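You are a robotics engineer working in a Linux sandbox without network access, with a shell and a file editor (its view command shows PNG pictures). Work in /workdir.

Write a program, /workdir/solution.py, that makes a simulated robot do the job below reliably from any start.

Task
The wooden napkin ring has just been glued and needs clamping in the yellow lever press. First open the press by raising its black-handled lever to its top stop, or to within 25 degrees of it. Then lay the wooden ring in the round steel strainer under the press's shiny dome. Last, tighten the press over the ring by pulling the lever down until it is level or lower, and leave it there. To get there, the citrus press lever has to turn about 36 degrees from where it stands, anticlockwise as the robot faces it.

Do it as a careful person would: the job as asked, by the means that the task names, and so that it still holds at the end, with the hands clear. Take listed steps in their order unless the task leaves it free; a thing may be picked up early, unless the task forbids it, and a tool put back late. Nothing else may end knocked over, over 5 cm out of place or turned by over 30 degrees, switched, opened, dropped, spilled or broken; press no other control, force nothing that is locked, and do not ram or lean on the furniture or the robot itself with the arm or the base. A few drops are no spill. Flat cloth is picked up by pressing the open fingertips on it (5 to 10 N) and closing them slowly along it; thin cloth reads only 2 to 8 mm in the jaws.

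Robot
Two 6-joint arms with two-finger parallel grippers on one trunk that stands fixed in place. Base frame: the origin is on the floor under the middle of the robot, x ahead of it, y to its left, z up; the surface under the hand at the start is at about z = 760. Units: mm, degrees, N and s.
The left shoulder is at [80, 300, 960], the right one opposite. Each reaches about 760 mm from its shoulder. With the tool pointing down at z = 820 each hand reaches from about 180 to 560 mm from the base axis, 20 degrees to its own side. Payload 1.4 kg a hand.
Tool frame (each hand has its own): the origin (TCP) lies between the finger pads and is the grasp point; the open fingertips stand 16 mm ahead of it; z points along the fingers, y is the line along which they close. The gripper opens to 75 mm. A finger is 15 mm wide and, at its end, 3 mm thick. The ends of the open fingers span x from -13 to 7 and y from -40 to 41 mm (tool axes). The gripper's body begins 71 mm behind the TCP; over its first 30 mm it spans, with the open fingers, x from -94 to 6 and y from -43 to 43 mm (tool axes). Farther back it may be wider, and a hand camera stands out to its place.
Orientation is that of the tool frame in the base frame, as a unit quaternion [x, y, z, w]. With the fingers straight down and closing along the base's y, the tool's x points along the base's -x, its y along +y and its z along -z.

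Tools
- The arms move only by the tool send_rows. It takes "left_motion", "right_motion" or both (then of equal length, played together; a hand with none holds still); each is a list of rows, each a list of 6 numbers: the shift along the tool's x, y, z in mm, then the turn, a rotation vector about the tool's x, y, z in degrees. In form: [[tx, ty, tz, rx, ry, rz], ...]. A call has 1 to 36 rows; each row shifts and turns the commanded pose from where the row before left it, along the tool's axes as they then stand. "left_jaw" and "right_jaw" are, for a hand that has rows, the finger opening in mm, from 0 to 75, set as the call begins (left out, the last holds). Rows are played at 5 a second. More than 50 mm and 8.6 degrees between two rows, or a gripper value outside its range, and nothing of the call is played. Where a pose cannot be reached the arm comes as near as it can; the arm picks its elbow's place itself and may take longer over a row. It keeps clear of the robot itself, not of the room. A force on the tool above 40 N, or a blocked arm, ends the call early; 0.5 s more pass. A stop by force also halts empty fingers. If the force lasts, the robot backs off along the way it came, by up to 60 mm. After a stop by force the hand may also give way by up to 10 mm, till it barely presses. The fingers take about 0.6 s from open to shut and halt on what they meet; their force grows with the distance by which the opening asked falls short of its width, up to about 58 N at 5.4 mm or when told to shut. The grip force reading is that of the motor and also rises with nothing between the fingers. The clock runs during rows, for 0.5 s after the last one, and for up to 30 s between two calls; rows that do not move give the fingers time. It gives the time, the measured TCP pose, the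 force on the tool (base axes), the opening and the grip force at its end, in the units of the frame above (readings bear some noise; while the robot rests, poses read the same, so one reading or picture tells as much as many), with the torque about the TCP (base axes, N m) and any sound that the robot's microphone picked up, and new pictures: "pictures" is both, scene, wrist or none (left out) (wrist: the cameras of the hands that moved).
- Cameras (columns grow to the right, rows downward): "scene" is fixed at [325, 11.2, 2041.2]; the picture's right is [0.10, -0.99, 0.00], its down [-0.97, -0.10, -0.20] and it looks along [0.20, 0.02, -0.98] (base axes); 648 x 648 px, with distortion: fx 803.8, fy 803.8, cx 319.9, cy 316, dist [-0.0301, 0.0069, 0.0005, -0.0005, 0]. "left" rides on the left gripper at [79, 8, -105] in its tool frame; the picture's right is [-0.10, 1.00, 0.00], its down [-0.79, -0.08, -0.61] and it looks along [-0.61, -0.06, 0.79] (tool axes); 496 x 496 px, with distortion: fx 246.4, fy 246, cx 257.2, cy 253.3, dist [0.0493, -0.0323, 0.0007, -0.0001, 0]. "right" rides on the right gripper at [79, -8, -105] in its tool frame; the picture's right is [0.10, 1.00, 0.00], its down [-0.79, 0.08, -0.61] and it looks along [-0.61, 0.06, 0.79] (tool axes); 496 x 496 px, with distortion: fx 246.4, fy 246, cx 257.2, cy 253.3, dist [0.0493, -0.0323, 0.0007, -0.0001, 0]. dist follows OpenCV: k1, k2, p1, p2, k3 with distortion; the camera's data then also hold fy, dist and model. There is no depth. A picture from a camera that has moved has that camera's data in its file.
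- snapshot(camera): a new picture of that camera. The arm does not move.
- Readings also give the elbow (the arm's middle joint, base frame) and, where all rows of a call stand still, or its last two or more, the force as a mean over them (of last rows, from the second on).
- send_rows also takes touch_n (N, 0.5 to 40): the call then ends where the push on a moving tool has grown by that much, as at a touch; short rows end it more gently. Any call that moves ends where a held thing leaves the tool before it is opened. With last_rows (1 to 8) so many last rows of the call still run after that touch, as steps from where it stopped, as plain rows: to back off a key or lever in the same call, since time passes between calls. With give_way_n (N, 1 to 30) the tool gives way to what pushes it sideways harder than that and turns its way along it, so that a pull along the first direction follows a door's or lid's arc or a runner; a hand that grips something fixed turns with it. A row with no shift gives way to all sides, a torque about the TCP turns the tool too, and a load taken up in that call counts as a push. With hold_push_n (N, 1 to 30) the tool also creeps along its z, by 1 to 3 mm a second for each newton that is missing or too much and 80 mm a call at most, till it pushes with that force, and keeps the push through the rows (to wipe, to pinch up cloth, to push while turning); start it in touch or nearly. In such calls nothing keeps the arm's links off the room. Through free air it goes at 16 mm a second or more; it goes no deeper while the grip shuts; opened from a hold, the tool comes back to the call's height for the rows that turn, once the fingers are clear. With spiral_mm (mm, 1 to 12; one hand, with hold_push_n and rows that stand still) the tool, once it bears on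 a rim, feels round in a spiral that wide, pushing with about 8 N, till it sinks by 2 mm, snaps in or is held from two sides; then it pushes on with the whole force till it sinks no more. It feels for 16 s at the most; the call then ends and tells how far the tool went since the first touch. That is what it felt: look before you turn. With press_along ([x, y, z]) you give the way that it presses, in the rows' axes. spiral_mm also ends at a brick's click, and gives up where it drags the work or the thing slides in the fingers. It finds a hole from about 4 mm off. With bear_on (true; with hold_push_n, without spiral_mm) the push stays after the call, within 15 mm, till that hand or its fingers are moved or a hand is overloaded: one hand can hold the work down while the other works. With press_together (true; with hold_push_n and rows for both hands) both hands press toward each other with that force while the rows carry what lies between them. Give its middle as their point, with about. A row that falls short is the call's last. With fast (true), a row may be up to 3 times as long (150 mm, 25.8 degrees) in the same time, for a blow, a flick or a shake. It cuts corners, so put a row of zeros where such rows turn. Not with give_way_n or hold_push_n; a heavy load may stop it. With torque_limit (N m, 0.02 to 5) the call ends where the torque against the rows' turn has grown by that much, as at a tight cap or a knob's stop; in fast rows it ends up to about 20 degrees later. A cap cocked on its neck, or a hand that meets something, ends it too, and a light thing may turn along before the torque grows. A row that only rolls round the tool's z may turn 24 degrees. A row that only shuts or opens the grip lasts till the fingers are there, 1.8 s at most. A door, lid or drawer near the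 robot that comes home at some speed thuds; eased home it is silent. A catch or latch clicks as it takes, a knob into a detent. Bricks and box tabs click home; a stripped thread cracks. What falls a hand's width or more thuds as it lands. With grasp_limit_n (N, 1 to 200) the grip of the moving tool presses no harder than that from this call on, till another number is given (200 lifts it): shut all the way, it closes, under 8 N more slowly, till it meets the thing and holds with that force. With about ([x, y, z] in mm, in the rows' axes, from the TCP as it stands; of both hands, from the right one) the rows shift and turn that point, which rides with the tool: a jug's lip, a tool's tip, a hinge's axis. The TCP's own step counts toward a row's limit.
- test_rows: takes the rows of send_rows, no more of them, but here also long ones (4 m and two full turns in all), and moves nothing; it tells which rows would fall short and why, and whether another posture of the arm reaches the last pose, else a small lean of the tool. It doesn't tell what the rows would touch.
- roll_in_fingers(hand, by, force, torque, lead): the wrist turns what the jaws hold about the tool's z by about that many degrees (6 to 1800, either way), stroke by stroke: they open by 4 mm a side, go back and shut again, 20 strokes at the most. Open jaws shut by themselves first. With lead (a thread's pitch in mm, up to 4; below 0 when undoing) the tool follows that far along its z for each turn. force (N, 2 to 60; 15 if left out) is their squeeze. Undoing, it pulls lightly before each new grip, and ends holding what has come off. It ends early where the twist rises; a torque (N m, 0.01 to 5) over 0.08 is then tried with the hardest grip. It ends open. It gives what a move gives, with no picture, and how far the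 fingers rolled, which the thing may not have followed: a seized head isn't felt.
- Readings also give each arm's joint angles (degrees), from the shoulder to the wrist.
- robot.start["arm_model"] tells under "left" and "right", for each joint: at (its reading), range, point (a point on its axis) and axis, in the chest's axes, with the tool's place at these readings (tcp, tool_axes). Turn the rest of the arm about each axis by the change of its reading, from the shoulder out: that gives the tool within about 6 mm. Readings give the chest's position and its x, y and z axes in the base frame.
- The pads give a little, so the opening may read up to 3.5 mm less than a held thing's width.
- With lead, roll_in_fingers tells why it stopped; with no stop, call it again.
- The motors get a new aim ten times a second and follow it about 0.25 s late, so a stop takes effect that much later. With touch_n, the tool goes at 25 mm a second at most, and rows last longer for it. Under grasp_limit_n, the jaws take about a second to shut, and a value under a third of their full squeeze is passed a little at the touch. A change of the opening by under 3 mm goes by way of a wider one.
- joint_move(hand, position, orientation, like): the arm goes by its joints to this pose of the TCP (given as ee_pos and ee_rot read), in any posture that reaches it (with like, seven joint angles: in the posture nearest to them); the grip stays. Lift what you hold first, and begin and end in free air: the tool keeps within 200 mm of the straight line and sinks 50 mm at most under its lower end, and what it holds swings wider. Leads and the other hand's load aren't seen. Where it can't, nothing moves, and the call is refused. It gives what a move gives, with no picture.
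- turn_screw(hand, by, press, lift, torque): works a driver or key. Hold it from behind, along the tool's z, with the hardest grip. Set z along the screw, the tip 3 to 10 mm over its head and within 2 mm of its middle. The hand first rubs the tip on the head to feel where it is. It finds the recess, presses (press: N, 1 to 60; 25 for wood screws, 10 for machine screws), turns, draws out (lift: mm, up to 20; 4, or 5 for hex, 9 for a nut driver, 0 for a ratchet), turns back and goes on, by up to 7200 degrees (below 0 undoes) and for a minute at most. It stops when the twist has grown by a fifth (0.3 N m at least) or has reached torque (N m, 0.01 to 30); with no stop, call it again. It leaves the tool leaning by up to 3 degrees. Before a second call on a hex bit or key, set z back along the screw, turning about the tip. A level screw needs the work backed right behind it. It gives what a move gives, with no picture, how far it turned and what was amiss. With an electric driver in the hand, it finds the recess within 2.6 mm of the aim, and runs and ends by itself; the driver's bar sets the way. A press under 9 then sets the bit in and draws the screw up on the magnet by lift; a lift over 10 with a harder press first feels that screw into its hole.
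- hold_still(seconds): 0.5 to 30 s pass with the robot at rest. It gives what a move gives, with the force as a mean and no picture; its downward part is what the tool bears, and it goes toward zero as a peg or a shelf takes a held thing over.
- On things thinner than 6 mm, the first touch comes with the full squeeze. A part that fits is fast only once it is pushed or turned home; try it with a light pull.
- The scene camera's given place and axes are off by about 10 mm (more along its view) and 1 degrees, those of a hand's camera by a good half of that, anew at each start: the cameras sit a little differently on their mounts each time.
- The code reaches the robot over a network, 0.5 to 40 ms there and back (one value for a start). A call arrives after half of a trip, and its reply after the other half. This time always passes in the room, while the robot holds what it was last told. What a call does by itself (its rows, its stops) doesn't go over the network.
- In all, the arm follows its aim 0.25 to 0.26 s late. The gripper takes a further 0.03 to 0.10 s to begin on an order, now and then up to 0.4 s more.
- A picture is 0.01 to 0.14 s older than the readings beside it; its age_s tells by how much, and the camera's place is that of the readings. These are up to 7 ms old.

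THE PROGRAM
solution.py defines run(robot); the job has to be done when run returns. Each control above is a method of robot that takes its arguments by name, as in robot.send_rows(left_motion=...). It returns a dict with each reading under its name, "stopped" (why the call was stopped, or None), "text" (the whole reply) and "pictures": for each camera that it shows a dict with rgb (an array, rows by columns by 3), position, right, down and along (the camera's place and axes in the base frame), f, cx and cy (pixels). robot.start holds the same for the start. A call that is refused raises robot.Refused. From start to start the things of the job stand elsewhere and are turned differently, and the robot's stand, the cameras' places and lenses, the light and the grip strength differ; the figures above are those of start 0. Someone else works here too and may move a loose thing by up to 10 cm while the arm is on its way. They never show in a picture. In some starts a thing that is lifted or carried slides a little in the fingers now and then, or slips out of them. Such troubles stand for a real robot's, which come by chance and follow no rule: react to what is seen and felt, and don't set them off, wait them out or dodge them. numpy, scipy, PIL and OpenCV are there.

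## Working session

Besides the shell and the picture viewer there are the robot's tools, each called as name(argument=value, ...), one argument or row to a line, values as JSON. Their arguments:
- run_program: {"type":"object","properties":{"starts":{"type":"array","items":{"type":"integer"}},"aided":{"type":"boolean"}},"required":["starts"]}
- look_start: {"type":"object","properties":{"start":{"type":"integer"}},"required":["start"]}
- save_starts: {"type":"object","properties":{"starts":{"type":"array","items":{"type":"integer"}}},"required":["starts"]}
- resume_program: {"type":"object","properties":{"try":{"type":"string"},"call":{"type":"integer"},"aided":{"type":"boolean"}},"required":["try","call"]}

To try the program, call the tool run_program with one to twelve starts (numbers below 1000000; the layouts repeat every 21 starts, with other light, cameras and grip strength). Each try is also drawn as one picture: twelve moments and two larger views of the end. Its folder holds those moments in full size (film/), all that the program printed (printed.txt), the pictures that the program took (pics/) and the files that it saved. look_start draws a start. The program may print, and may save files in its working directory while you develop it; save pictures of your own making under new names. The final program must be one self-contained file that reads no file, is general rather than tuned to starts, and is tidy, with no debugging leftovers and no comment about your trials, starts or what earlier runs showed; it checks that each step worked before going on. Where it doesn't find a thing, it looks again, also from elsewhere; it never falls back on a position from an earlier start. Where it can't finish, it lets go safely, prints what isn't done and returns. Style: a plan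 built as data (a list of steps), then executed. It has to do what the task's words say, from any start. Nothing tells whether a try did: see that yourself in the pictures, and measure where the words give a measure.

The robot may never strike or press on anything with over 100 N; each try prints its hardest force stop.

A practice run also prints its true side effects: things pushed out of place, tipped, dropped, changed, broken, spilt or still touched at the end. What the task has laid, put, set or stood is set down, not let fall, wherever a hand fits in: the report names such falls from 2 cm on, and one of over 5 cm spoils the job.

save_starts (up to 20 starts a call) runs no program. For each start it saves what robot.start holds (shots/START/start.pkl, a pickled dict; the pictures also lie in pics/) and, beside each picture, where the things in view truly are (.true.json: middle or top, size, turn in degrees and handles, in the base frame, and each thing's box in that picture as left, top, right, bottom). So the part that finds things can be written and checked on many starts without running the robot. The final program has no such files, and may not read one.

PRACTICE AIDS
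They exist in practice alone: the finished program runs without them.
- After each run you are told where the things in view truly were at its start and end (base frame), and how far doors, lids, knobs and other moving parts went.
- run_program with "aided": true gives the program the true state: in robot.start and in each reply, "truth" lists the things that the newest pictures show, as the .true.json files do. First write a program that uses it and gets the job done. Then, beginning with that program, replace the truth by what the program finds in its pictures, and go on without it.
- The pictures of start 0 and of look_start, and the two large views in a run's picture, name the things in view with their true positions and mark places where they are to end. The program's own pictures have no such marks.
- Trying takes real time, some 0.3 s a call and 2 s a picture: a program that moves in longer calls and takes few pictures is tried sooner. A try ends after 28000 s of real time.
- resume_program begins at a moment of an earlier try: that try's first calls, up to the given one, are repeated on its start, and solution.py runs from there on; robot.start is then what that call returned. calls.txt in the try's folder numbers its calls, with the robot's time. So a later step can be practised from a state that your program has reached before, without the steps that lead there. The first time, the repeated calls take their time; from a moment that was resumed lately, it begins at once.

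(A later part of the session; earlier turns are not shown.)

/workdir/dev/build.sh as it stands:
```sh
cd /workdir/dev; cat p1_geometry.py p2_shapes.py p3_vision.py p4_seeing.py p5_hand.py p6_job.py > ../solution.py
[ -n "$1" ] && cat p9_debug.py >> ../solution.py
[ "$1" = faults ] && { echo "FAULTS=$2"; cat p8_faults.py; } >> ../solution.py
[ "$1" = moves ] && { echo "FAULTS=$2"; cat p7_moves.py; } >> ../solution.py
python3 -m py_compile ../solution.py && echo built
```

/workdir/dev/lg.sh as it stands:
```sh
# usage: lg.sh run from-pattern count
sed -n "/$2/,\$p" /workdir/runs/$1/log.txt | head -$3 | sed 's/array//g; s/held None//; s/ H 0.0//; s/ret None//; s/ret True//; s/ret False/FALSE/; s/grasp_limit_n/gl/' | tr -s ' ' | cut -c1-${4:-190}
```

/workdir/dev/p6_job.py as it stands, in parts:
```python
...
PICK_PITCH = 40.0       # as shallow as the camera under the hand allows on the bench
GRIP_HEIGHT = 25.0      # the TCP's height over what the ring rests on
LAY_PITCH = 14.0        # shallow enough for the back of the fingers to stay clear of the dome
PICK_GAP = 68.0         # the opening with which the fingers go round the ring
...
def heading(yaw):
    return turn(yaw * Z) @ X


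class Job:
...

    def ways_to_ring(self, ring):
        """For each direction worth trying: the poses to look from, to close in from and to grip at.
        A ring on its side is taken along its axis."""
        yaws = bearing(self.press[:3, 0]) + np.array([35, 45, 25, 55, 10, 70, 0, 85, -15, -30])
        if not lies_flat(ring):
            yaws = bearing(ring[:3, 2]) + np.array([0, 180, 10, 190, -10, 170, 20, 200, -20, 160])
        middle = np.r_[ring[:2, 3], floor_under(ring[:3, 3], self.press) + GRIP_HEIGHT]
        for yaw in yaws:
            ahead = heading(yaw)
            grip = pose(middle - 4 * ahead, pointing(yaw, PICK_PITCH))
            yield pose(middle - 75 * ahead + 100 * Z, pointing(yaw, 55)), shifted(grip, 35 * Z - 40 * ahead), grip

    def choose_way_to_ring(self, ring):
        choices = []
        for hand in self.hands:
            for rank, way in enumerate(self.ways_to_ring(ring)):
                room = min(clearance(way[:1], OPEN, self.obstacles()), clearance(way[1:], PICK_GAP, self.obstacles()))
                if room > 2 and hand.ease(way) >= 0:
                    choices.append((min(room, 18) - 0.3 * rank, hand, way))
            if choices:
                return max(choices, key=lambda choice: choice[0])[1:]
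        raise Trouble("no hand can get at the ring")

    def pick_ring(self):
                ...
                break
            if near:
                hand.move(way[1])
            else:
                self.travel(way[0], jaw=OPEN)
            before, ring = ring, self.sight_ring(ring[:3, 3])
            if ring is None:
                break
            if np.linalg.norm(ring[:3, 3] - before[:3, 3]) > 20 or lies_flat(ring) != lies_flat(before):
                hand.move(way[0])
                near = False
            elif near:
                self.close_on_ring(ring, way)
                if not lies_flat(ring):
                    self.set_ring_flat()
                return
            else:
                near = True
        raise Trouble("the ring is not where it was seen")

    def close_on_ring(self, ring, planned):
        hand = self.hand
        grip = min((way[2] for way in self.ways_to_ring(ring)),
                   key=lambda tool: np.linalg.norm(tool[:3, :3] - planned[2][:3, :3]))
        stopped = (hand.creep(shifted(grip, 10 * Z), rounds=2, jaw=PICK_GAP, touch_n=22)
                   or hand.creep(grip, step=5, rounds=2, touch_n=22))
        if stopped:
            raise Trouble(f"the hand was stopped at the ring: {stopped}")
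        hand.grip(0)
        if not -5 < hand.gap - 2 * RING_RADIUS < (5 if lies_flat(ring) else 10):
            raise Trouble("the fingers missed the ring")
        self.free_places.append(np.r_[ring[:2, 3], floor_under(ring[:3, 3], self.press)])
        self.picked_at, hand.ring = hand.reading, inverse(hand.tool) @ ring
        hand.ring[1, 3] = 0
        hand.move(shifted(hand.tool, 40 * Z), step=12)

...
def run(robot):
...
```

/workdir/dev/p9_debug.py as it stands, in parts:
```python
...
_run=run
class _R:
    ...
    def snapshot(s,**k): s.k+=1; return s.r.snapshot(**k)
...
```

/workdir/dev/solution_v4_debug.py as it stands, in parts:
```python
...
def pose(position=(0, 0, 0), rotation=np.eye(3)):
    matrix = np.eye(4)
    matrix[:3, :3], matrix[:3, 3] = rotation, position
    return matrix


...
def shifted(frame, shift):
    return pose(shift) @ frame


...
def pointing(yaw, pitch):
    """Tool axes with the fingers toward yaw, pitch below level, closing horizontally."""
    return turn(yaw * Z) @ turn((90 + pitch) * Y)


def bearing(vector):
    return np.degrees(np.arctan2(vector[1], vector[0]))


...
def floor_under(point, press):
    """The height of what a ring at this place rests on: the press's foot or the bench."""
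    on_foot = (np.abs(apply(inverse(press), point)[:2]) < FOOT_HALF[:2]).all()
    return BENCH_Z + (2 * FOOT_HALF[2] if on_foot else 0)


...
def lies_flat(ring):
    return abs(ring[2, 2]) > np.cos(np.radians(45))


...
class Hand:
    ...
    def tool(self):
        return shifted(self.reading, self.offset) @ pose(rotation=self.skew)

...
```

View /workdir/m.png

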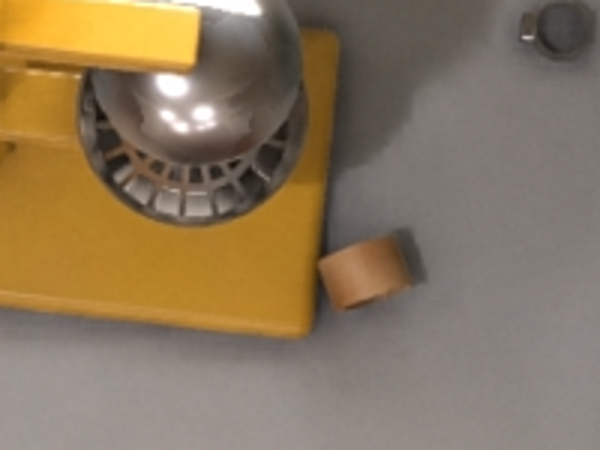

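```bash
cd /workdir/dev && python3 - <<'EOF'
s=open('p6_job.py').read()
a=s.index('    def ways_to_ring(self, ring):'); b=s.index('    def choose_way_to_ring')
s=s[:a]+'''    def ways_to_ring(self, ring):
        """For each hold worth trying, best first: the poses to look from, to close in from and to grip at.
        A ring on its side is taken along its axis, and high up where the press's foot is in the way."""
        if lies_flat(ring):
            yaws, heights = bearing(self.press[:3, 0]) + np.array([35, 45, 25, 55, 10, 70, 0, 85, -15, -30]), [25]
        else:
            yaws, heights = bearing(ring[:3, 2]) + np.array([0, 180, 10, 190, -10, 170, 20, 200, -20, 160]), [25, 37]
        for height, yaw in itertools.product(heights, yaws):
            middle, ahead = np.r_[ring[:2, 3], floor_under(ring[:3, 3], self.press) + height], heading(yaw)
            grip = pose(middle - 4 * ahead, pointing(yaw, PICK_PITCH))
            yield pose(middle - 75 * ahead + 100 * Z, pointing(yaw, 55)), shifted(grip, 35 * Z - 40 * ahead), grip

'''+s[b:]
s=s.replace("GRIP_HEIGHT = 25.0      # the TCP's height over what the ring rests on\n","")
s=s.replace('''            if np.linalg.norm(ring[:3, 3] - before[:3, 3]) > 20 or lies_flat(ring) != lies_flat(before):''','''            moved = (ring - before)[:3, 3]
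            if np.linalg.norm(moved) > 20 or lies_flat(ring) != lies_flat(before):''')
s=s.replace("self.close_on_ring(ring, way)","self.close_on_ring(ring, shifted(way[2], moved))")
s=s.replace('''    def close_on_ring(self, ring, planned):
        hand = self.hand
        grip = min((way[2] for way in self.ways_to_ring(ring)),
                   key=lambda tool: np.linalg.norm(tool[:3, :3] - planned[2][:3, :3]))
''','''    def close_on_ring(self, ring, grip):
        hand = self.hand
''')
open('p6_job.py','w').write(s)
EOF
sed -n '/def pick_ring/,/def setting_down/p' p6_job.py; bash build.sh faults "{489:'S',527:'S',466:'S',393:'U',481:'E'}"
```

```text
    def pick_ring(self):
        """Closes in on the ring, looking from afar and from near, and follows it if it has been moved."""
        if self.hand.ring is not None:
            return
        ring = self.find_ring()
        hand, _ = self.choose_way_to_ring(ring)
        self.use(hand)
        if not hand.has_seen_press:
            self.survey()
        near = False
        for _ in range(10):
            chosen, way = self.choose_way_to_ring(ring)
            if chosen is not hand:
                break
            if near:
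                hand.move(way[1])
            else:
                self.travel(way[0], jaw=OPEN)
            before, ring = ring, self.sight_ring(ring[:3, 3])
            if ring is None:
                break
            moved = (ring - before)[:3, 3]
            if np.linalg.norm(moved) > 20 or lies_flat(ring) != lies_flat(before):
                hand.move(way[0])
                near = False
            elif near:
                self.close_on_ring(ring, shifted(way[2], moved))
                if not lies_flat(ring):
                    self.set_ring_flat()
                return
            else:
                near = True
        raise Trouble("the ring is not where it was seen")

    def close_on_ring(self, ring, grip):
        hand = self.hand
        stopped = (hand.creep(shifted(grip, 10 * Z), rounds=2, jaw=PICK_GAP, touch_n=22)
                   or hand.creep(grip, step=5, rounds=2, touch_n=22))
        if stopped:
            raise Trouble(f"the hand was stopped at the ring: {stopped}")
        hand.grip(0)
        if not -5 < hand.gap - 2 * RING_RADIUS < (5 if lies_flat(ring) else 10):
            raise Trouble("the fingers missed the ring")
        self.free_places.append(np.r_[ring[:2, 3], floor_under(ring[:3, 3], self.press)])
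        self.picked_at, hand.ring = hand.reading, inverse(hand.tool) @ ring
        hand.ring[1, 3] = 0
        hand.move(shifted(hand.tool, 40 * Z), step=12)

    def setting_down(self, place, yaw, pitch):
built
```

run_program(
  starts=[0,1],
  aided=true,
)

```text
start 0: the program ran to its end; ended at 188 s after 128 calls; force stops 0; side effects: none; picture: runs/024_start0/film.png
truly, at the start (base frame, mm): citrus press lever middle [597.0, 24.0, 1202.0], turned to 46.3 degrees (shut 0.0, open 100.0); napkin ring middle [489.0, -201.0, 774.0], turned 70.0 degrees; shop towel middle [457.0, 273.0, 769.0], its own corners [[499.0, 294.0, 761.0], [517.0, 375.0, 762.0], [345.0, 301.0, 748.0], [394.0, 182.0, 762.0]], 60% lying open; gray battery pack middle [550.0, 500.0, 789.0], turned -95.0 degrees; citrus press middle [557.0, 50.0, 952.0], turned 0.0 degrees; hose clamp middle [657.0, -177.0, 766.0], turned 90.0 degrees; press cup middle [557.0, 44.0, 1001.0], slid to 51.0 (shut 0.0, open 110.0); fan rotor middle [720.0, -370.0, 935.0], turned to 0.0 degrees (shut 0.0, open 360.0); axial fan middle [720.0, -380.0, 930.0], turned -180.0 degrees; teal battery pack middle [540.0, 650.0, 789.0], turned -95.0 degrees; axial fan dial middle [720.0, -380.0, 1109.0], turned to 0.0 degrees (shut 0.0, open 90.0)
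truly, at the end (base frame, mm): citrus press lever middle [597.0, -5.0, 1116.0], turned to 87.4 degrees (shut 0.0, open 100.0); napkin ring middle [558.0, 7.0, 920.0], turned 60.0 degrees; press strainer top [557.0, 15.0, 906.0], turned 0.0 degrees; shop towel middle [457.0, 273.0, 769.0], its own corners [[499.0, 294.0, 761.0], [517.0, 375.0, 762.0], [345.0, 301.0, 748.0], [394.0, 182.0, 762.0]], 60% lying open; gray battery pack middle [550.0, 500.0, 789.0], turned -95.0 degrees
truly, parts that move: citrus press lever turns from 0 (shut) to 100 (open) degrees: 46.3 at the start, 0.9 to 87.4 on the way, 87.4 at the end; press cup slides from 0 (shut) to 110 (open) mm: 51 at the start, 1 to 96.2 on the way, 96.1 at the end; fan rotor turns from 0 (shut) to 360 (open) degrees: 0 at the start, 0 to 0 on the way, 0 at the end; axial fan dial turns from 0 (shut) to 90 (open) degrees: 0 at the start, 0 to 0 on the way, 0 at the end
done: move the hands out of the way
done: find the press
done: raise the lever to its top stop
done: pick up the ring
DROP S
trouble with 'lay the ring in the strainer': the right hand was stopped: dropped on purpose
not yet: lay the ring in the strainer
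done: pick up the ring
done: lay the ring in the strainer
done: pull the lever down to level or lower
done: move the hands clear

start 1: the program ran to its end; ended at 181 s after 123 calls; force stops 0; side effects: none; picture: runs/024_start1/film.png
truly, at the start (base frame, mm): citrus press lever middle [540.0, -106.0, 1202.0], turned to 46.3 degrees (shut 0.0, open 100.0); napkin ring middle [466.0, -259.0, 774.0], turned 35.0 degrees; press strainer top [500.0, -115.0, 906.0], turned 0.0 degrees; shop towel middle [457.0, 223.0, 769.0], its own corners [[499.0, 244.0, 761.0], [517.0, 325.0, 762.0], [345.0, 251.0, 748.0], [394.0, 132.0, 762.0]], 60% lying open; hose clamp middle [600.0, -307.0, 766.0], turned 90.0 degrees; gray battery pack middle [550.0, 450.0, 789.0], turned -95.0 degrees; citrus press middle [500.0, -80.0, 952.0], turned 0.0 degrees; press cup middle [500.0, -86.0, 1001.0], slid to 51.0 (shut 0.0, open 110.0); teal battery pack middle [540.0, 600.0, 789.0], turned -95.0 degrees; fan rotor middle [720.0, -420.0, 935.0], turned to 0.0 degrees (shut 0.0, open 360.0); axial fan middle [720.0, -430.0, 930.0], turned -180.0 degrees; axial fan dial middle [720.0, -430.0, 1109.0], turned to 0.0 degrees (shut 0.0, open 90.0)
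truly, at the end (base frame, mm): citrus press lever middle [540.0, -135.0, 1116.0], turned to 87.4 degrees (shut 0.0, open 100.0); napkin ring middle [495.0, -127.0, 920.0], turned 175.0 degrees; press strainer top [500.0, -115.0, 906.0], turned 0.0 degrees; gray battery pack middle [550.0, 450.0, 789.0], turned -95.0 degrees; shop towel middle [457.0, 223.0, 769.0], its own corners [[499.0, 244.0, 761.0], [517.0, 325.0, 762.0], [345.0, 251.0, 748.0], [394.0, 132.0, 762.0]], 60% lying open; teal battery pack middle [540.0, 600.0, 789.0], turned -95.0 degrees; press cup middle [500.0, -86.0, 956.0], slid to 96.1 (shut 0.0, open 110.0); hose clamp middle [600.0, -307.0, 766.0], turned 90.0 degrees
truly, parts that move: citrus press lever turns from 0 (shut) to 100 (open) degrees: 46.3 at the start, -0 to 87.5 on the way, 87.4 at the end; press cup slides from 0 (shut) to 110 (open) mm: 51 at the start, -0 to 96.2 on the way, 96.1 at the end; fan rotor turns from 0 (shut) to 360 (open) degrees: 0 at the start, 0 to 0 on the way, 0 at the end; axial fan dial turns from 0 (shut) to 90 (open) degrees: 0 at the start, 0 to 0 on the way, 0 at the end
done: move the hands out of the way
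done: find the press
done: raise the lever to its top stop
done: pick up the ring
DROP S
trouble with 'lay the ring in the strainer': the right hand was stopped: dropped on purpose
not yet: lay the ring in the strainer
done: pick up the ring
done: lay the ring in the strainer
done: pull the lever down to level or lower
done: move the hands clear
```

```bash
cd /workdir/dev; for s in 0 1; do sed -n '/DROP/,$p' ../runs/024_start$s/log.txt | grep "^  >.*sight_ring" | sed 's/array//g; s/H 0.0.*ret//; s/held None//' | tr -s ' ' | cut -c1-120; echo; done; bash build.sh; wc -l ../solution.py; grep -n -i "debug\|FAULT\|open(\|truth\|run 0\|start [0-9]" ../solution.py; python3 -m pyflakes ../solution.py 2>&1 | head; awk 'length>125{print FILENAME": "FNR": "length}' ../solution.py
```

```text
 > 9 sight_ring right sup 1.0 n 21 (([ -31. , -156.4, 14. ]), ([-0., -0., 1.])) 
 > 10 sight_ring right sup 0.9 n 21 (([ -28.4, -151.2, 14. ]), ([0., 0., 1.])) 

 > 8 sight_ring right sup 0.86 n 21 (([ -59.1, -135.5, 14. ]), ([0., 0., 1.])) 
 > 9 sight_ring right sup 0.94 n 21 (([ -56.7, -129. , 14. ]), ([0., 0., 1.])) 

built
1123 ../solution.py
python3.13: No module named pyflakes
../solution.py: 829: 126
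```

```bash
cd /workdir && python3 - <<'EOF'
import ast,re,collections
src=open('solution.py').read(); t=ast.parse(src)
names=set()
for n in ast.walk(t):
    if isinstance(n,(ast.FunctionDef,ast.ClassDef)): names.add(n.name)
for n in t.body:
    if isinstance(n,ast.Assign):
        for x in ast.walk(n):
            if isinstance(x,ast.Name) and isinstance(x.ctx,ast.Store): names.add(x.id)
attrs={n.attr for n in ast.walk(t) if isinstance(n,ast.Attribute) and isinstance(n.ctx,ast.Store)}
loaded=collections.Counter([n.id for n in ast.walk(t) if isinstance(n,ast.Name) and isinstance(n.ctx,ast.Load)]+[n.attr for n in ast.walk(t) if isinstance(n,ast.Attribute) and isinstance(n.ctx,ast.Load)])
print('unused:',[n for n in names|attrs if not loaded[n]])
EOF
```

```text
unused: ['BRACKET', 'run', 'BOWL', '__init__', 'COLLAR', 'DOME_ARM']
```

```bash
cd /workdir/dev && bash build.sh debug; tail -3 ../runs/023_start0/calls.txt | cut -c1-120; sed -n 829p ../solution.py
```

```text
built
88 118.3 s snapshot
89 121.0 s send_rows
90 121.8 s send_rows
        stages = [(self.lever, 90), (self.lever, 30), *((lever, 0) for lever in np.linspace(self.lever, goal, 5)), (goal, 90)]
```

resume_program(
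  try="023_start0",
  call=62,
)

```text
start 0: the program crashed; ended at 96 s after 0 calls; force stops 0; side effects: napkin ring was let fall 4 cm into its place; picture: runs/025_start0/film.png
truly, at the start (base frame, mm): citrus press lever middle [597.0, 24.0, 1202.0], turned to 46.3 degrees (shut 0.0, open 100.0); napkin ring middle [489.0, -201.0, 774.0], turned 70.0 degrees; shop towel middle [457.0, 273.0, 769.0], its own corners [[499.0, 294.0, 761.0], [517.0, 375.0, 762.0], [345.0, 301.0, 748.0], [394.0, 182.0, 762.0]], 60% lying open; gray battery pack middle [550.0, 500.0, 789.0], turned -95.0 degrees; citrus press middle [557.0, 50.0, 952.0], turned 0.0 degrees; hose clamp middle [657.0, -177.0, 766.0], turned 90.0 degrees; press cup middle [557.0, 44.0, 1001.0], slid to 51.0 (shut 0.0, open 110.0); fan rotor middle [720.0, -370.0, 935.0], turned to 0.0 degrees (shut 0.0, open 360.0); axial fan middle [720.0, -380.0, 930.0], turned -180.0 degrees; teal battery pack middle [540.0, 650.0, 789.0], turned -95.0 degrees; axial fan dial middle [720.0, -380.0, 1109.0], turned to 0.0 degrees (shut 0.0, open 90.0)
truly, at the end (base frame, mm): citrus press lever middle [597.0, 114.0, 1249.0], turned to 0.6 degrees (shut 0.0, open 100.0); napkin ring middle [509.0, -85.0, 780.0], turned 115.0 degrees; press strainer top [557.0, 15.0, 906.0], turned 0.0 degrees; shop towel middle [457.0, 273.0, 769.0], its own corners [[499.0, 294.0, 761.0], [517.0, 375.0, 762.0], [345.0, 301.0, 748.0], [394.0, 182.0, 762.0]], 60% lying open; gray battery pack middle [550.0, 500.0, 789.0], turned -95.0 degrees
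truly, parts that move: citrus press lever turns from 0 (shut) to 100 (open) degrees: 46.3 at the start, 0.6 to 46.3 on the way, 0.6 at the end; press cup slides from 0 (shut) to 110 (open) mm: 51 at the start, 0.6 to 51 on the way, 0.6 at the end; fan rotor turns from 0 (shut) to 360 (open) degrees: 0 at the start, 0 to 0 on the way, 0 at the end; axial fan dial turns from 0 (shut) to 90 (open) degrees: 0 at the start, 0 to 0 on the way, 0 at the end
Traceback (most recent call last):
  File "solution.py", line 1172, in run
    def run(robot): _run(_R(robot))
                    ~~~~^^^^^^^^^^^
  File "solution.py", line 1110, in run
    job, failures, index = Job(robot), collections.Counter(), 0
                           ~~~^^^^^^^
  File "solution.py", line 639, in __init__
    self.hands = [Hand(robot, "right"), Hand(robot, "left")]
                  ~~~~^^^^^^^^^^^^^^^^
  File "solution.py", line 503, in __init__
    self.lens = Camera(robot.start["pictures"][side])
                       ~~~~~~~~~~~~~~~~~~~~~~~^^^^^^
KeyError: 'right'
```

```bash
cd /workdir/dev && python3 - <<'EOF'
s=open('p9_debug.py').read()
s=s.replace("def run(robot): _run(_R(robot))","""def run(robot):
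    r=_R(robot); r.start=dict(r.start); r.start['pictures']=dict(r.start.get('pictures') or {})
    for c in ('left','right'):
        if c not in r.start['pictures']: r.start['pictures'][c]=robot.snapshot(camera=c)['pictures'][c]
    _run(r)""")
open('p9_debug.py','w').write(s)
s=open('p6_job.py').read()
s=s.replace("""        stages = [(self.lever, 90), (self.lever, 30), *((lever, 0) for lever in np.linspace(self.lever, goal, 5)), (goal, 90)]
""","""        swing = [(lever, 0) for lever in np.linspace(self.lever, goal, 5)]
        stages = [(self.lever, 90), (self.lever, 30), *swing, (goal, 90)]
""")
open('p6_job.py','w').write(s)
EOF
bash build.sh debug
```

```text
built
```

resume_program(
  try="023_start0",
  call=62,
)

```text
start 0: the program ran to its end; ended at 306 s after 141 calls; force stops 0; side effects: none; picture: runs/026_start0/film.png
truly, at the start (base frame, mm): citrus press lever middle [597.0, 24.0, 1202.0], turned to 46.3 degrees (shut 0.0, open 100.0); napkin ring middle [489.0, -201.0, 774.0], turned 70.0 degrees; shop towel middle [457.0, 273.0, 769.0], its own corners [[499.0, 294.0, 761.0], [517.0, 375.0, 762.0], [345.0, 301.0, 748.0], [394.0, 182.0, 762.0]], 60% lying open; gray battery pack middle [550.0, 500.0, 789.0], turned -95.0 degrees; citrus press middle [557.0, 50.0, 952.0], turned 0.0 degrees; hose clamp middle [657.0, -177.0, 766.0], turned 90.0 degrees; press cup middle [557.0, 44.0, 1001.0], slid to 51.0 (shut 0.0, open 110.0); fan rotor middle [720.0, -370.0, 935.0], turned to 0.0 degrees (shut 0.0, open 360.0); axial fan middle [720.0, -380.0, 930.0], turned -180.0 degrees; teal battery pack middle [540.0, 650.0, 789.0], turned -95.0 degrees; axial fan dial middle [720.0, -380.0, 1109.0], turned to 0.0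 degrees (shut 0.0, open 90.0)
truly, at the end (base frame, mm): citrus press lever middle [597.0, -5.0, 1116.0], turned to 87.4 degrees (shut 0.0, open 100.0); napkin ring middle [557.0, 10.0, 920.0], turned -74.0 degrees; press strainer top [557.0, 15.0, 906.0], turned 0.0 degrees; shop towel middle [457.0, 273.0, 769.0], its own corners [[499.0, 294.0, 761.0], [517.0, 375.0, 762.0], [345.0, 301.0, 748.0], [394.0, 182.0, 762.0]], 60% lying open; gray battery pack middle [550.0, 500.0, 789.0], turned -95.0 degrees
truly, parts that move: citrus press lever turns from 0 (shut) to 100 (open) degrees: 46.3 at the start, -0 to 87.4 on the way, 87.4 at the end; press cup slides from 0 (shut) to 110 (open) mm: 51 at the start, -0 to 96.2 on the way, 96.1 at the end; fan rotor turns from 0 (shut) to 360 (open) degrees: 0 at the start, 0 to 0 on the way, 0 at the end; axial fan dial turns from 0 (shut) to 90 (open) degrees: 0 at the start, 0 to 0 on the way, 0 at the end
done: move the hands out of the way
done: find the press
done: raise the lever to its top stop
trouble with 'pick up the ring': the ring is not where it was seen
not yet: pick up the ring
not yet: pick up the ring
not yet: pick up the ring
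done: pick up the ring
done: lay the ring in the strainer
done: pull the lever down to level or lower
done: move the hands clear
```

```bash
cd /workdir/dev; grep "^  >.*sight_ring" ../runs/026_start0/log.txt | sed 's/array//g; s/H 0.0.*ret//; s/held None//' | tr -s ' ' | cut -c1-110; cat summ.py | head -20
```

```text
 > 5 sight_ring right sup 0.98 n 26 (([ -52.7, -137.4, 22. ]), ([0.9, 0.4, 0. ])) 
 > 6 sight_ring right sup 0.71 n 105 None 
 > 8 sight_ring right sup 0.96 n 21 (([ -52.4, -137.3, 22. ]), ([ 0.9, 0.4, -0. ])) 
 > 9 sight_ring right sup 0.79 n 21 (([ -50.3, -136.4, 22. ]), ([0.9, 0.4, 0. ])) 
 > 12 sight_ring right sup 0.91 n 21 (([ -50.8, -132. , 14. ]), ([0., 0., 1.])) 
 > 13 sight_ring right sup 0.91 n 21 (([ -50.1, -130.7, 14. ]), ([0., 0., 1.])) 
import sys,re,glob,json,numpy as np
for d in sys.argv[1:]:
    s=int(d.rstrip('/').split('start')[1]); L=open(d+'/log.txt').read().split('\n')
    T={t['name']:t for t in json.load(open(f'/workdir/shots/{s%21}/pics/000_scene.true.json'))['things']} if s%21<20 else None
    rel=np.array(T['napkin ring']['centre'][:2])-T['citrus press']['centre'][:2] if T else np.zeros(2)
    seen=[np.array(m.group(1).split(','),float)[:2]-rel for l in L if 'sight_ring' in l and (m:=re.search(r'ret \(array\(\[(.*?)\]',l))]
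    sup=lambda k:min([float(m.group(1)) for l in L if k in l and (m:=re.search(r'sup ([\d.]+)',l))] or [9])
    lev=[m.group(1) for l in L if 'sight_press' in l and (m:=re.search(r'lever (\S+)',l))]
    print(s,'ring',[tuple(x.round().astype(int).tolist()) for x in seen],'sup p/h/r/hr',sup('sight_press'),sup('sight_handle'),sup('sight_ring'),sup('sight_held'),'lev',lev[0],lev[1],lev[-1],[l.split()[3] for l in L if 'in strainer' in l],'stops',sum('stopped in' in l for l in L))
```

run_program(
  starts=[1052,1053,1054,1055,1057,1058,1060,1062,1064,1066],
)

```text
start 1052: the program ran to its end; ended at 165 s after 101 calls; force stops 0; side effects: none; picture: runs/027_start1052/film.png
truly, at the start (base frame, mm): citrus press lever middle [622.0, -26.0, 1202.0], turned to 46.3 degrees (shut 0.0, open 100.0); napkin ring middle [527.0, -280.0, 774.0], turned -149.0 degrees; press strainer top [582.0, -35.0, 906.0], turned 0.0 degrees; shop towel middle [507.0, 223.0, 769.0], its own corners [[549.0, 244.0, 761.0], [567.0, 325.0, 762.0], [395.0, 251.0, 748.0], [444.0, 132.0, 762.0]], 60% lying open; gray battery pack middle [600.0, 450.0, 789.0], turned -95.0 degrees; hose clamp middle [682.0, -227.0, 766.0], turned 90.0 degrees; citrus press middle [582.0, 0.0, 952.0], turned 0.0 degrees; press cup middle [582.0, -6.0, 1001.0], slid to 51.0 (shut 0.0, open 110.0); teal battery pack middle [590.0, 600.0, 789.0], turned -95.0 degrees; fan rotor middle [770.0, -420.0, 935.0], turned to 0.0 degrees (shut 0.0, open 360.0); axial fan middle [770.0, -430.0, 930.0], turned -180.0 degrees
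truly, at the end (base frame, mm): citrus press lever middle [621.0, -55.0, 1116.0], turned to 87.3 degrees (shut 0.0, open 100.0); napkin ring middle [585.0, -45.0, 920.0], turned -134.0 degrees; press strainer top [581.0, -35.0, 906.0], turned 0.0 degrees; shop towel middle [507.0, 223.0, 769.0], its own corners [[549.0, 244.0, 761.0], [567.0, 325.0, 762.0], [395.0, 251.0, 748.0], [444.0, 132.0, 762.0]], 60% lying open; gray battery pack middle [600.0, 450.0, 789.0], turned -95.0 degrees; teal battery pack middle [590.0, 600.0, 789.0], turned -95.0 degrees
truly, parts that move: citrus press lever turns from 0 (shut) to 100 (open) degrees: 46.3 at the start, -0 to 87.4 on the way, 87.3 at the end; press cup slides from 0 (shut) to 110 (open) mm: 51 at the start, -0 to 96.2 on the way, 96.1 at the end; fan rotor turns from 0 (shut) to 360 (open) degrees: 0 at the start, 0 to 0 on the way, 0 at the end; axial fan dial turns from 0 (shut) to 90 (open) degrees: 0 at the start, 0 to 0 on the way, 0 at the end
done: move the hands out of the way
done: find the press
done: raise the lever to its top stop
done: pick up the ring
done: lay the ring in the strainer
done: pull the lever down to level or lower
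done: move the hands clear

start 1053: the program ran to its end; ended at 149 s after 98 calls; force stops 0; side effects: none; picture: runs/027_start1053/film.png
truly, at the start (base frame, mm): citrus press lever middle [590.0, -22.0, 1202.0], turned to 46.3 degrees (shut 0.0, open 100.0); napkin ring middle [481.0, -202.0, 774.0], turned -160.0 degrees; press strainer top [550.0, -31.0, 906.0], turned 0.0 degrees; shop towel middle [507.0, 273.0, 769.0], its own corners [[549.0, 294.0, 761.0], [567.0, 375.0, 762.0], [395.0, 301.0, 748.0], [444.0, 182.0, 762.0]], 60% lying open; hose clamp middle [650.0, -223.0, 766.0], turned 90.0 degrees; gray battery pack middle [600.0, 500.0, 789.0], turned -95.0 degrees; citrus press middle [550.0, 4.0, 952.0], turned 0.0 degrees; press cup middle [550.0, -2.0, 1001.0], slid to 51.0 (shut 0.0, open 110.0); fan rotor middle [770.0, -370.0, 935.0], turned to 0.0 degrees (shut 0.0, open 360.0); axial fan middle [770.0, -380.0, 930.0], turned -180.0 degrees; teal battery pack middle [590.0, 650.0, 789.0], turned -95.0 degrees; axial fan dial middle [770.0, -380.0, 1109.0], turned to 0.0 degrees (shut 0.0, open 90.0)
truly, at the end (base frame, mm): citrus press lever middle [590.0, -51.0, 1116.0], turned to 87.4 degrees (shut 0.0, open 100.0); napkin ring middle [550.0, -43.0, 920.0], turned -140.0 degrees; press strainer top [550.0, -31.0, 906.0], turned 0.0 degrees; shop towel middle [507.0, 273.0, 769.0], its own corners [[549.0, 294.0, 761.0], [567.0, 375.0, 762.0], [395.0, 301.0, 748.0], [444.0, 182.0, 762.0]], 60% lying open; gray battery pack middle [600.0, 500.0, 789.0], turned -95.0 degrees
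truly, parts that move: citrus press lever turns from 0 (shut) to 100 (open) degrees: 46.3 at the start, -0 to 87.4 on the way, 87.4 at the end; press cup slides from 0 (shut) to 110 (open) mm: 51 at the start, -0 to 96.1 on the way, 96.1 at the end; fan rotor turns from 0 (shut) to 360 (open) degrees: 0 at the start, 0 to 0 on the way, 0 at the end; axial fan dial turns from 0 (shut) to 90 (open) degrees: 0 at the start, 0 to 0 on the way, 0 at the end
done: move the hands out of the way
done: find the press
done: raise the lever to its top stop
done: pick up the ring
done: lay the ring in the strainer
done: pull the lever down to level or lower
done: move the hands clear

start 1054: the program ran to its end; ended at 138 s after 93 calls; force stops 0; side effects: none; picture: runs/027_start1054/film.png
truly, at the start (base frame, mm): citrus press lever middle [590.0, -97.0, 1202.0], turned to 46.3 degrees (shut 0.0, open 100.0); napkin ring middle [476.0, -258.0, 774.0], turned -20.0 degrees; press strainer top [550.0, -106.0, 906.0], turned 0.0 degrees; shop towel middle [507.0, 223.0, 769.0], its own corners [[549.0, 244.0, 761.0], [567.0, 325.0, 762.0], [395.0, 251.0, 748.0], [444.0, 132.0, 762.0]], 60% lying open; gray battery pack middle [600.0, 450.0, 789.0], turned -95.0 degrees; hose clamp middle [650.0, -298.0, 766.0], turned 90.0 degrees; citrus press middle [550.0, -71.0, 952.0], turned 0.0 degrees; press cup middle [550.0, -77.0, 1001.0], slid to 51.0 (shut 0.0, open 110.0); teal battery pack middle [590.0, 600.0, 789.0], turned -95.0 degrees; fan rotor middle [770.0, -420.0, 935.0], turned to 0.0 degrees (shut 0.0, open 360.0); axial fan middle [770.0, -430.0, 930.0], turned -180.0 degrees
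truly, at the end (base frame, mm): citrus press lever middle [590.0, -126.0, 1116.0], turned to 87.4 degrees (shut 0.0, open 100.0); napkin ring middle [554.0, -117.0, 920.0], turned -9.0 degrees; press strainer top [550.0, -106.0, 906.0], turned 0.0 degrees; shop towel middle [507.0, 223.0, 769.0], its own corners [[549.0, 244.0, 761.0], [567.0, 325.0, 762.0], [395.0, 251.0, 748.0], [444.0, 132.0, 762.0]], 60% lying open; gray battery pack middle [600.0, 450.0, 789.0], turned -95.0 degrees; teal battery pack middle [590.0, 600.0, 789.0], turned -95.0 degrees
truly, parts that move: citrus press lever turns from 0 (shut) to 100 (open) degrees: 46.3 at the start, -0 to 87.4 on the way, 87.4 at the end; press cup slides from 0 (shut) to 110 (open) mm: 51 at the start, -0 to 96.2 on the way, 96.1 at the end; fan rotor turns from 0 (shut) to 360 (open) degrees: 0 at the start, 0 to 0 on the way, 0 at the end; axial fan dial turns from 0 (shut) to 90 (open) degrees: 0 at the start, 0 to 0 on the way, 0 at the end
done: move the hands out of the way
done: find the press
done: raise the lever to its top stop
done: pick up the ring
done: lay the ring in the strainer
done: pull the lever down to level or lower
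done: move the hands clear

start 1055: the program ran to its end; ended at 141 s after 98 calls; force stops 0; side effects: none; picture: runs/027_start1055/film.png
truly, at the start (base frame, mm): citrus press lever middle [590.0, -136.0, 1202.0], turned to 46.3 degrees (shut 0.0, open 100.0); napkin ring middle [460.0, -312.0, 774.0], turned -65.0 degrees; press strainer top [550.0, -145.0, 906.0], turned 0.0 degrees; shop towel middle [507.0, 173.0, 769.0], its own corners [[549.0, 194.0, 761.0], [567.0, 275.0, 762.0], [395.0, 201.0, 748.0], [444.0, 82.0, 762.0]], 60% lying open; gray battery pack middle [600.0, 400.0, 789.0], turned -95.0 degrees; citrus press middle [550.0, -110.0, 952.0], turned 0.0 degrees; press cup middle [550.0, -116.0, 1001.0], slid to 51.0 (shut 0.0, open 110.0); hose clamp middle [650.0, -337.0, 766.0], turned 90.0 degrees; teal battery pack middle [590.0, 550.0, 789.0], turned -95.0 degrees; fan rotor middle [770.0, -470.0, 935.0], turned to 0.0 degrees (shut 0.0, open 360.0); axial fan middle [770.0, -480.0, 930.0], turned -180.0 degrees
truly, at the end (base frame, mm): citrus press lever middle [590.0, -165.0, 1116.0], turned to 87.4 degrees (shut 0.0, open 100.0); napkin ring middle [545.0, -148.0, 920.0], turned -50.0 degrees; press strainer top [550.0, -145.0, 906.0], turned 0.0 degrees; gray battery pack middle [600.0, 400.0, 789.0], turned -95.0 degrees; shop towel middle [507.0, 173.0, 769.0], its own corners [[549.0, 194.0, 761.0], [567.0, 275.0, 762.0], [395.0, 201.0, 748.0], [444.0, 82.0, 762.0]], 60% lying open; teal battery pack middle [590.0, 550.0, 789.0], turned -95.0 degrees; press cup middle [550.0, -116.0, 956.0], slid to 96.1 (shut 0.0, open 110.0)
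truly, parts that move: citrus press lever turns from 0 (shut) to 100 (open) degrees: 46.3 at the start, -0 to 87.5 on the way, 87.4 at the end; press cup slides from 0 (shut) to 110 (open) mm: 51 at the start, -0 to 96.2 on the way, 96.1 at the end; fan rotor turns from 0 (shut) to 360 (open) degrees: 0 at the start, 0 to 0 on the way, 0 at the end; axial fan dial turns from 0 (shut) to 90 (open) degrees: 0 at the start, 0 to 0 on the way, 0 at the end
done: move the hands out of the way
done: find the press
done: raise the lever to its top stop
done: pick up the ring
done: lay the ring in the strainer
done: pull the lever down to level or lower
done: move the hands clear

start 1057: the program ran to its end; ended at 155 s after 99 calls; force stops 0; side effects: none; picture: runs/027_start1057/film.png
truly, at the start (base frame, mm): citrus press lever middle [577.0, -26.0, 1202.0], turned to 46.3 degrees (shut 0.0, open 100.0); napkin ring middle [490.0, -248.0, 774.0], turned -74.0 degrees; press strainer top [537.0, -35.0, 906.0], turned 0.0 degrees; shop towel middle [557.0, 223.0, 769.0], its own corners [[599.0, 244.0, 761.0], [617.0, 325.0, 762.0], [445.0, 251.0, 748.0], [494.0, 132.0, 762.0]], 60% lying open; hose clamp middle [637.0, -227.0, 766.0], turned 90.0 degrees; citrus press middle [537.0, 0.0, 952.0], turned 0.0 degrees; gray battery pack middle [650.0, 450.0, 789.0], turned -95.0 degrees; press cup middle [537.0, -6.0, 1001.0], slid to 51.0 (shut 0.0, open 110.0); teal battery pack middle [640.0, 600.0, 789.0], turned -95.0 degrees; fan rotor middle [820.0, -420.0, 935.0], turned to 0.0 degrees (shut 0.0, open 360.0); axial fan middle [820.0, -430.0, 930.0], turned -180.0 degrees
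truly, at the end (base frame, mm): citrus press lever middle [577.0, -55.0, 1116.0], turned to 87.4 degrees (shut 0.0, open 100.0); napkin ring middle [536.0, -52.0, 920.0], turned -49.0 degrees; press strainer top [537.0, -35.0, 906.0], turned 0.0 degrees; shop towel middle [557.0, 223.0, 769.0], its own corners [[599.0, 244.0, 761.0], [617.0, 325.0, 762.0], [445.0, 251.0, 748.0], [494.0, 132.0, 762.0]], 60% lying open
truly, parts that move: citrus press lever turns from 0 (shut) to 100 (open) degrees: 46.3 at the start, -0 to 87.4 on the way, 87.4 at the end; press cup slides from 0 (shut) to 110 (open) mm: 51 at the start, -0 to 96.2 on the way, 96.1 at the end; fan rotor turns from 0 (shut) to 360 (open) degrees: 0 at the start, 0 to 0 on the way, 0 at the end; axial fan dial turns from 0 (shut) to 90 (open) degrees: 0 at the start, 0 to 0 on the way, 0 at the end
done: move the hands out of the way
done: find the press
done: raise the lever to its top stop
done: pick up the ring
done: lay the ring in the strainer
done: pull the lever down to level or lower
done: move the hands clear

start 1058: the program ran to its end; ended at 149 s after 99 calls; force stops 0; side effects: none; picture: runs/027_start1058/film.png
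truly, at the start (base frame, mm): citrus press lever middle [551.0, 74.0, 1202.0], turned to 46.3 degrees (shut 0.0, open 100.0); napkin ring middle [472.0, -89.0, 774.0], turned 29.0 degrees; press strainer top [511.0, 65.0, 906.0], turned 0.0 degrees; shop towel middle [407.0, 323.0, 769.0], its own corners [[449.0, 344.0, 761.0], [467.0, 425.0, 762.0], [295.0, 351.0, 748.0], [344.0, 232.0, 762.0]], 60% lying open; citrus press middle [511.0, 100.0, 952.0], turned 0.0 degrees; press cup middle [511.0, 94.0, 1001.0], slid to 51.0 (shut 0.0, open 110.0); axial fan middle [670.0, -330.0, 930.0], turned -180.0 degrees; gray battery pack middle [500.0, 550.0, 789.0], turned -95.0 degrees; hose clamp middle [611.0, -127.0, 766.0], turned 90.0 degrees; axial fan dial middle [670.0, -330.0, 1109.0], turned to 0.0 degrees (shut 0.0, open 90.0); teal battery pack middle [490.0, 700.0, 789.0], turned -95.0 degrees
truly, at the end (base frame, mm): citrus press lever middle [551.0, 45.0, 1116.0], turned to 87.4 degrees (shut 0.0, open 100.0); napkin ring middle [514.0, 61.0, 920.0], turned 63.0 degrees; press strainer top [511.0, 65.0, 906.0], turned 0.0 degrees; shop towel middle [407.0, 323.0, 769.0], its own corners [[449.0, 344.0, 761.0], [467.0, 425.0, 762.0], [295.0, 351.0, 748.0], [344.0, 232.0, 762.0]], 60% lying open; gray battery pack middle [500.0, 550.0, 789.0], turned -95.0 degrees; press cup middle [511.0, 94.0, 956.0], slid to 96.1 (shut 0.0, open 110.0); axial fan dial middle [670.0, -330.0, 1109.0], turned to 0.0 degrees (shut 0.0, open 90.0); fan rotor middle [670.0, -320.0, 935.0], turned to 0.0 degrees (shut 0.0, open 360.0); teal battery pack middle [490.0, 700.0, 789.0], turned -95.0 degrees; citrus press middle [511.0, 100.0, 952.0], turned 0.0 degrees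; axial fan middle [670.0, -330.0, 930.0], turned -180.0 degrees
truly, parts that move: citrus press lever turns from 0 (shut) to 100 (open) degrees: 46.3 at the start, -0 to 87.4 on the way, 87.4 at the end; press cup slides from 0 (shut) to 110 (open) mm: 51 at the start, -0 to 96.2 on the way, 96.1 at the end; axial fan dial turns from 0 (shut) to 90 (open) degrees: 0 at the start, 0 to 0 on the way, 0 at the end; fan rotor turns from 0 (shut) to 360 (open) degrees: 0 at the start, 0 to 0 on the way, 0 at the end
done: move the hands out of the way
done: find the press
done: raise the lever to its top stop
done: pick up the ring
done: lay the ring in the strainer
done: pull the lever down to level or lower
done: move the hands clear

start 1060: the program ran to its end; ended at 143 s after 94 calls; force stops 0; side effects: none; picture: runs/027_start1060/film.png
truly, at the start (base frame, mm): citrus press lever middle [546.0, -26.0, 1202.0], turned to 46.3 degrees (shut 0.0, open 100.0); napkin ring middle [463.0, -193.0, 774.0], turned -95.0 degrees; shop towel middle [507.0, 223.0, 769.0], its own corners [[549.0, 244.0, 761.0], [567.0, 325.0, 762.0], [395.0, 251.0, 748.0], [444.0, 132.0, 762.0]], 60% lying open; hose clamp middle [606.0, -227.0, 766.0], turned 90.0 degrees; gray battery pack middle [600.0, 450.0, 789.0], turned -95.0 degrees; citrus press middle [506.0, 0.0, 952.0], turned 0.0 degrees; press cup middle [506.0, -6.0, 1001.0], slid to 51.0 (shut 0.0, open 110.0); teal battery pack middle [590.0, 600.0, 789.0], turned -95.0 degrees; axial fan middle [770.0, -430.0, 930.0], turned -180.0 degrees
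truly, at the end (base frame, mm): citrus press lever middle [546.0, -55.0, 1116.0], turned to 87.4 degrees (shut 0.0, open 100.0); napkin ring middle [507.0, -47.0, 920.0], turned -52.0 degrees; press strainer top [506.0, -35.0, 906.0], turned 0.0 degrees; shop towel middle [507.0, 223.0, 769.0], its own corners [[549.0, 244.0, 761.0], [567.0, 325.0, 762.0], [395.0, 251.0, 748.0], [444.0, 132.0, 762.0]], 60% lying open; gray battery pack middle [600.0, 450.0, 789.0], turned -95.0 degrees
truly, parts that move: citrus press lever turns from 0 (shut) to 100 (open) degrees: 46.3 at the start, -0 to 87.5 on the way, 87.4 at the end; press cup slides from 0 (shut) to 110 (open) mm: 51 at the start, -0 to 96.2 on the way, 96.1 at the end; axial fan dial turns from 0 (shut) to 90 (open) degrees: 0 at the start, 0 to 0 on the way, 0 at the end
done: move the hands out of the way
done: find the press
done: raise the lever to its top stop
done: pick up the ring
done: lay the ring in the strainer
done: pull the lever down to level or lower
done: move the hands clear

start 1062: the program ran to its end; ended at 140 s after 96 calls; force stops 0; side effects: none; picture: runs/027_start1062/film.png
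truly, at the start (base frame, mm): citrus press lever middle [635.0, -76.0, 1202.0], turned to 46.3 degrees (shut 0.0, open 100.0); napkin ring middle [569.0, -202.0, 774.0], turned -174.0 degrees; press strainer top [595.0, -85.0, 906.0], turned 0.0 degrees; shop towel middle [507.0, 173.0, 769.0], its own corners [[549.0, 194.0, 761.0], [567.0, 275.0, 762.0], [395.0, 201.0, 748.0], [444.0, 82.0, 762.0]], 60% lying open; gray battery pack middle [600.0, 400.0, 789.0], turned -95.0 degrees; hose clamp middle [695.0, -277.0, 766.0], turned 90.0 degrees; teal battery pack middle [590.0, 550.0, 789.0], turned -95.0 degrees; citrus press middle [595.0, -50.0, 952.0], turned 0.0 degrees; press cup middle [595.0, -56.0, 1001.0], slid to 51.0 (shut 0.0, open 110.0); fan rotor middle [770.0, -470.0, 935.0], turned to 0.0 degrees (shut 0.0, open 360.0); axial fan middle [770.0, -480.0, 930.0], turned -180.0 degrees
truly, at the end (base frame, mm): citrus press lever middle [635.0, -105.0, 1116.0], turned to 87.4 degrees (shut 0.0, open 100.0); napkin ring middle [596.0, -94.0, 920.0], turned 170.0 degrees; press strainer top [595.0, -85.0, 906.0], turned 0.0 degrees; gray battery pack middle [600.0, 400.0, 789.0], turned -95.0 degrees; teal battery pack middle [590.0, 550.0, 789.0], turned -95.0 degrees; shop towel middle [507.0, 173.0, 769.0], its own corners [[549.0, 194.0, 761.0], [567.0, 275.0, 762.0], [395.0, 201.0, 748.0], [444.0, 82.0, 762.0]], 60% lying open
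truly, parts that move: citrus press lever turns from 0 (shut) to 100 (open) degrees: 46.3 at the start, 0 to 87.4 on the way, 87.4 at the end; press cup slides from 0 (shut) to 110 (open) mm: 51 at the start, 0 to 96.2 on the way, 96.1 at the end; fan rotor turns from 0 (shut) to 360 (open) degrees: 0 at the start, 0 to 0 on the way, 0 at the end; axial fan dial turns from 0 (shut) to 90 (open) degrees: 0 at the start, 0 to 0 on the way, 0 at the end
done: move the hands out of the way
done: find the press
done: raise the lever to its top stop
done: pick up the ring
done: lay the ring in the strainer
done: pull the lever down to level or lower
done: move the hands clear

start 1064: the program ran to its end; ended at 150 s after 99 calls; force stops 0; side effects: none; picture: runs/027_start1064/film.png
truly, at the start (base frame, mm): citrus press lever middle [631.0, -26.0, 1202.0], turned to 46.3 degrees (shut 0.0, open 100.0); napkin ring middle [569.0, -218.0, 774.0], turned -51.0 degrees; press strainer top [591.0, -35.0, 906.0], turned 0.0 degrees; shop towel middle [457.0, 223.0, 769.0], its own corners [[499.0, 244.0, 761.0], [517.0, 325.0, 762.0], [345.0, 251.0, 748.0], [394.0, 132.0, 762.0]], 60% lying open; gray battery pack middle [550.0, 450.0, 789.0], turned -95.0 degrees; hose clamp middle [691.0, -227.0, 766.0], turned 90.0 degrees; citrus press middle [591.0, 0.0, 952.0], turned 0.0 degrees; teal battery pack middle [540.0, 600.0, 789.0], turned -95.0 degrees; axial fan middle [720.0, -430.0, 930.0], turned -180.0 degrees; press cup middle [591.0, -6.0, 1001.0], slid to 51.0 (shut 0.0, open 110.0)
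truly, at the end (base frame, mm): citrus press lever middle [631.0, -55.0, 1116.0], turned to 87.3 degrees (shut 0.0, open 100.0); napkin ring middle [585.0, -42.0, 920.0], turned -25.0 degrees; press strainer top [591.0, -35.0, 906.0], turned 0.0 degrees; shop towel middle [457.0, 223.0, 769.0], its own corners [[499.0, 244.0, 761.0], [517.0, 325.0, 762.0], [345.0, 251.0, 748.0], [394.0, 132.0, 762.0]], 60% lying open; gray battery pack middle [550.0, 450.0, 789.0], turned -95.0 degrees; teal battery pack middle [540.0, 600.0, 789.0], turned -95.0 degrees
truly, parts that move: citrus press lever turns from 0 (shut) to 100 (open) degrees: 46.3 at the start, -0 to 87.4 on the way, 87.3 at the end; press cup slides from 0 (shut) to 110 (open) mm: 51 at the start, -0 to 96.2 on the way, 96.1 at the end; axial fan dial turns from 0 (shut) to 90 (open) degrees: 0 at the start, 0 to 0 on the way, 0 at the end; fan rotor turns from 0 (shut) to 360 (open) degrees: 0 at the start, 0 to 0 on the way, 0 at the end
done: move the hands out of the way
done: find the press
done: raise the lever to its top stop
done: pick up the ring
done: lay the ring in the strainer
done: pull the lever down to level or lower
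done: move the hands clear

start 1066: the program ran to its end; ended at 141 s after 91 calls; force stops 0; side effects: none; picture: runs/027_start1066/film.png
truly, at the start (base frame, mm): citrus press lever middle [540.0, -86.0, 1202.0], turned to 46.3 degrees (shut 0.0, open 100.0); napkin ring middle [406.0, -326.0, 774.0], turned 72.0 degrees; press strainer top [500.0, -95.0, 906.0], turned 0.0 degrees; shop towel middle [457.0, 223.0, 769.0], its own corners [[499.0, 244.0, 761.0], [517.0, 325.0, 762.0], [345.0, 251.0, 748.0], [394.0, 132.0, 762.0]], 60% lying open; hose clamp middle [600.0, -287.0, 766.0], turned 90.0 degrees; gray battery pack middle [550.0, 450.0, 789.0], turned -95.0 degrees; citrus press middle [500.0, -60.0, 952.0], turned 0.0 degrees; press cup middle [500.0, -66.0, 1001.0], slid to 51.0 (shut 0.0, open 110.0); fan rotor middle [720.0, -420.0, 935.0], turned to 0.0 degrees (shut 0.0, open 360.0); axial fan middle [720.0, -430.0, 930.0], turned -180.0 degrees; teal battery pack middle [540.0, 600.0, 789.0], turned -95.0 degrees; axial fan dial middle [720.0, -430.0, 1109.0], turned to 0.0 degrees (shut 0.0, open 90.0)
truly, at the end (base frame, mm): citrus press lever middle [540.0, -115.0, 1116.0], turned to 87.4 degrees (shut 0.0, open 100.0); napkin ring middle [507.0, -99.0, 920.0], turned 78.0 degrees; press strainer top [500.0, -95.0, 906.0], turned 0.0 degrees; shop towel middle [457.0, 223.0, 769.0], its own corners [[499.0, 244.0, 761.0], [517.0, 325.0, 762.0], [345.0, 251.0, 748.0], [394.0, 132.0, 762.0]], 60% lying open; gray battery pack middle [550.0, 450.0, 789.0], turned -95.0 degrees; teal battery pack middle [540.0, 600.0, 789.0], turned -95.0 degrees; press cup middle [500.0, -66.0, 956.0], slid to 96.1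 (shut 0.0, open 110.0)
truly, parts that move: citrus press lever turns from 0 (shut) to 100 (open) degrees: 46.3 at the start, -0 to 87.4 on the way, 87.4 at the end; press cup slides from 0 (shut) to 110 (open) mm: 51 at the start, -0 to 96.2 on the way, 96.1 at the end; fan rotor turns from 0 (shut) to 360 (open) degrees: 0 at the start, 0 to 0 on the way, 0 at the end; axial fan dial turns from 0 (shut) to 90 (open) degrees: 0 at the start, 0 to 0 on the way, 0 at the end
done: move the hands out of the way
done: find the press
done: raise the lever to its top stop
done: pick up the ring
done: lay the ring in the strainer
done: pull the lever down to level or lower
done: move the hands clear
```

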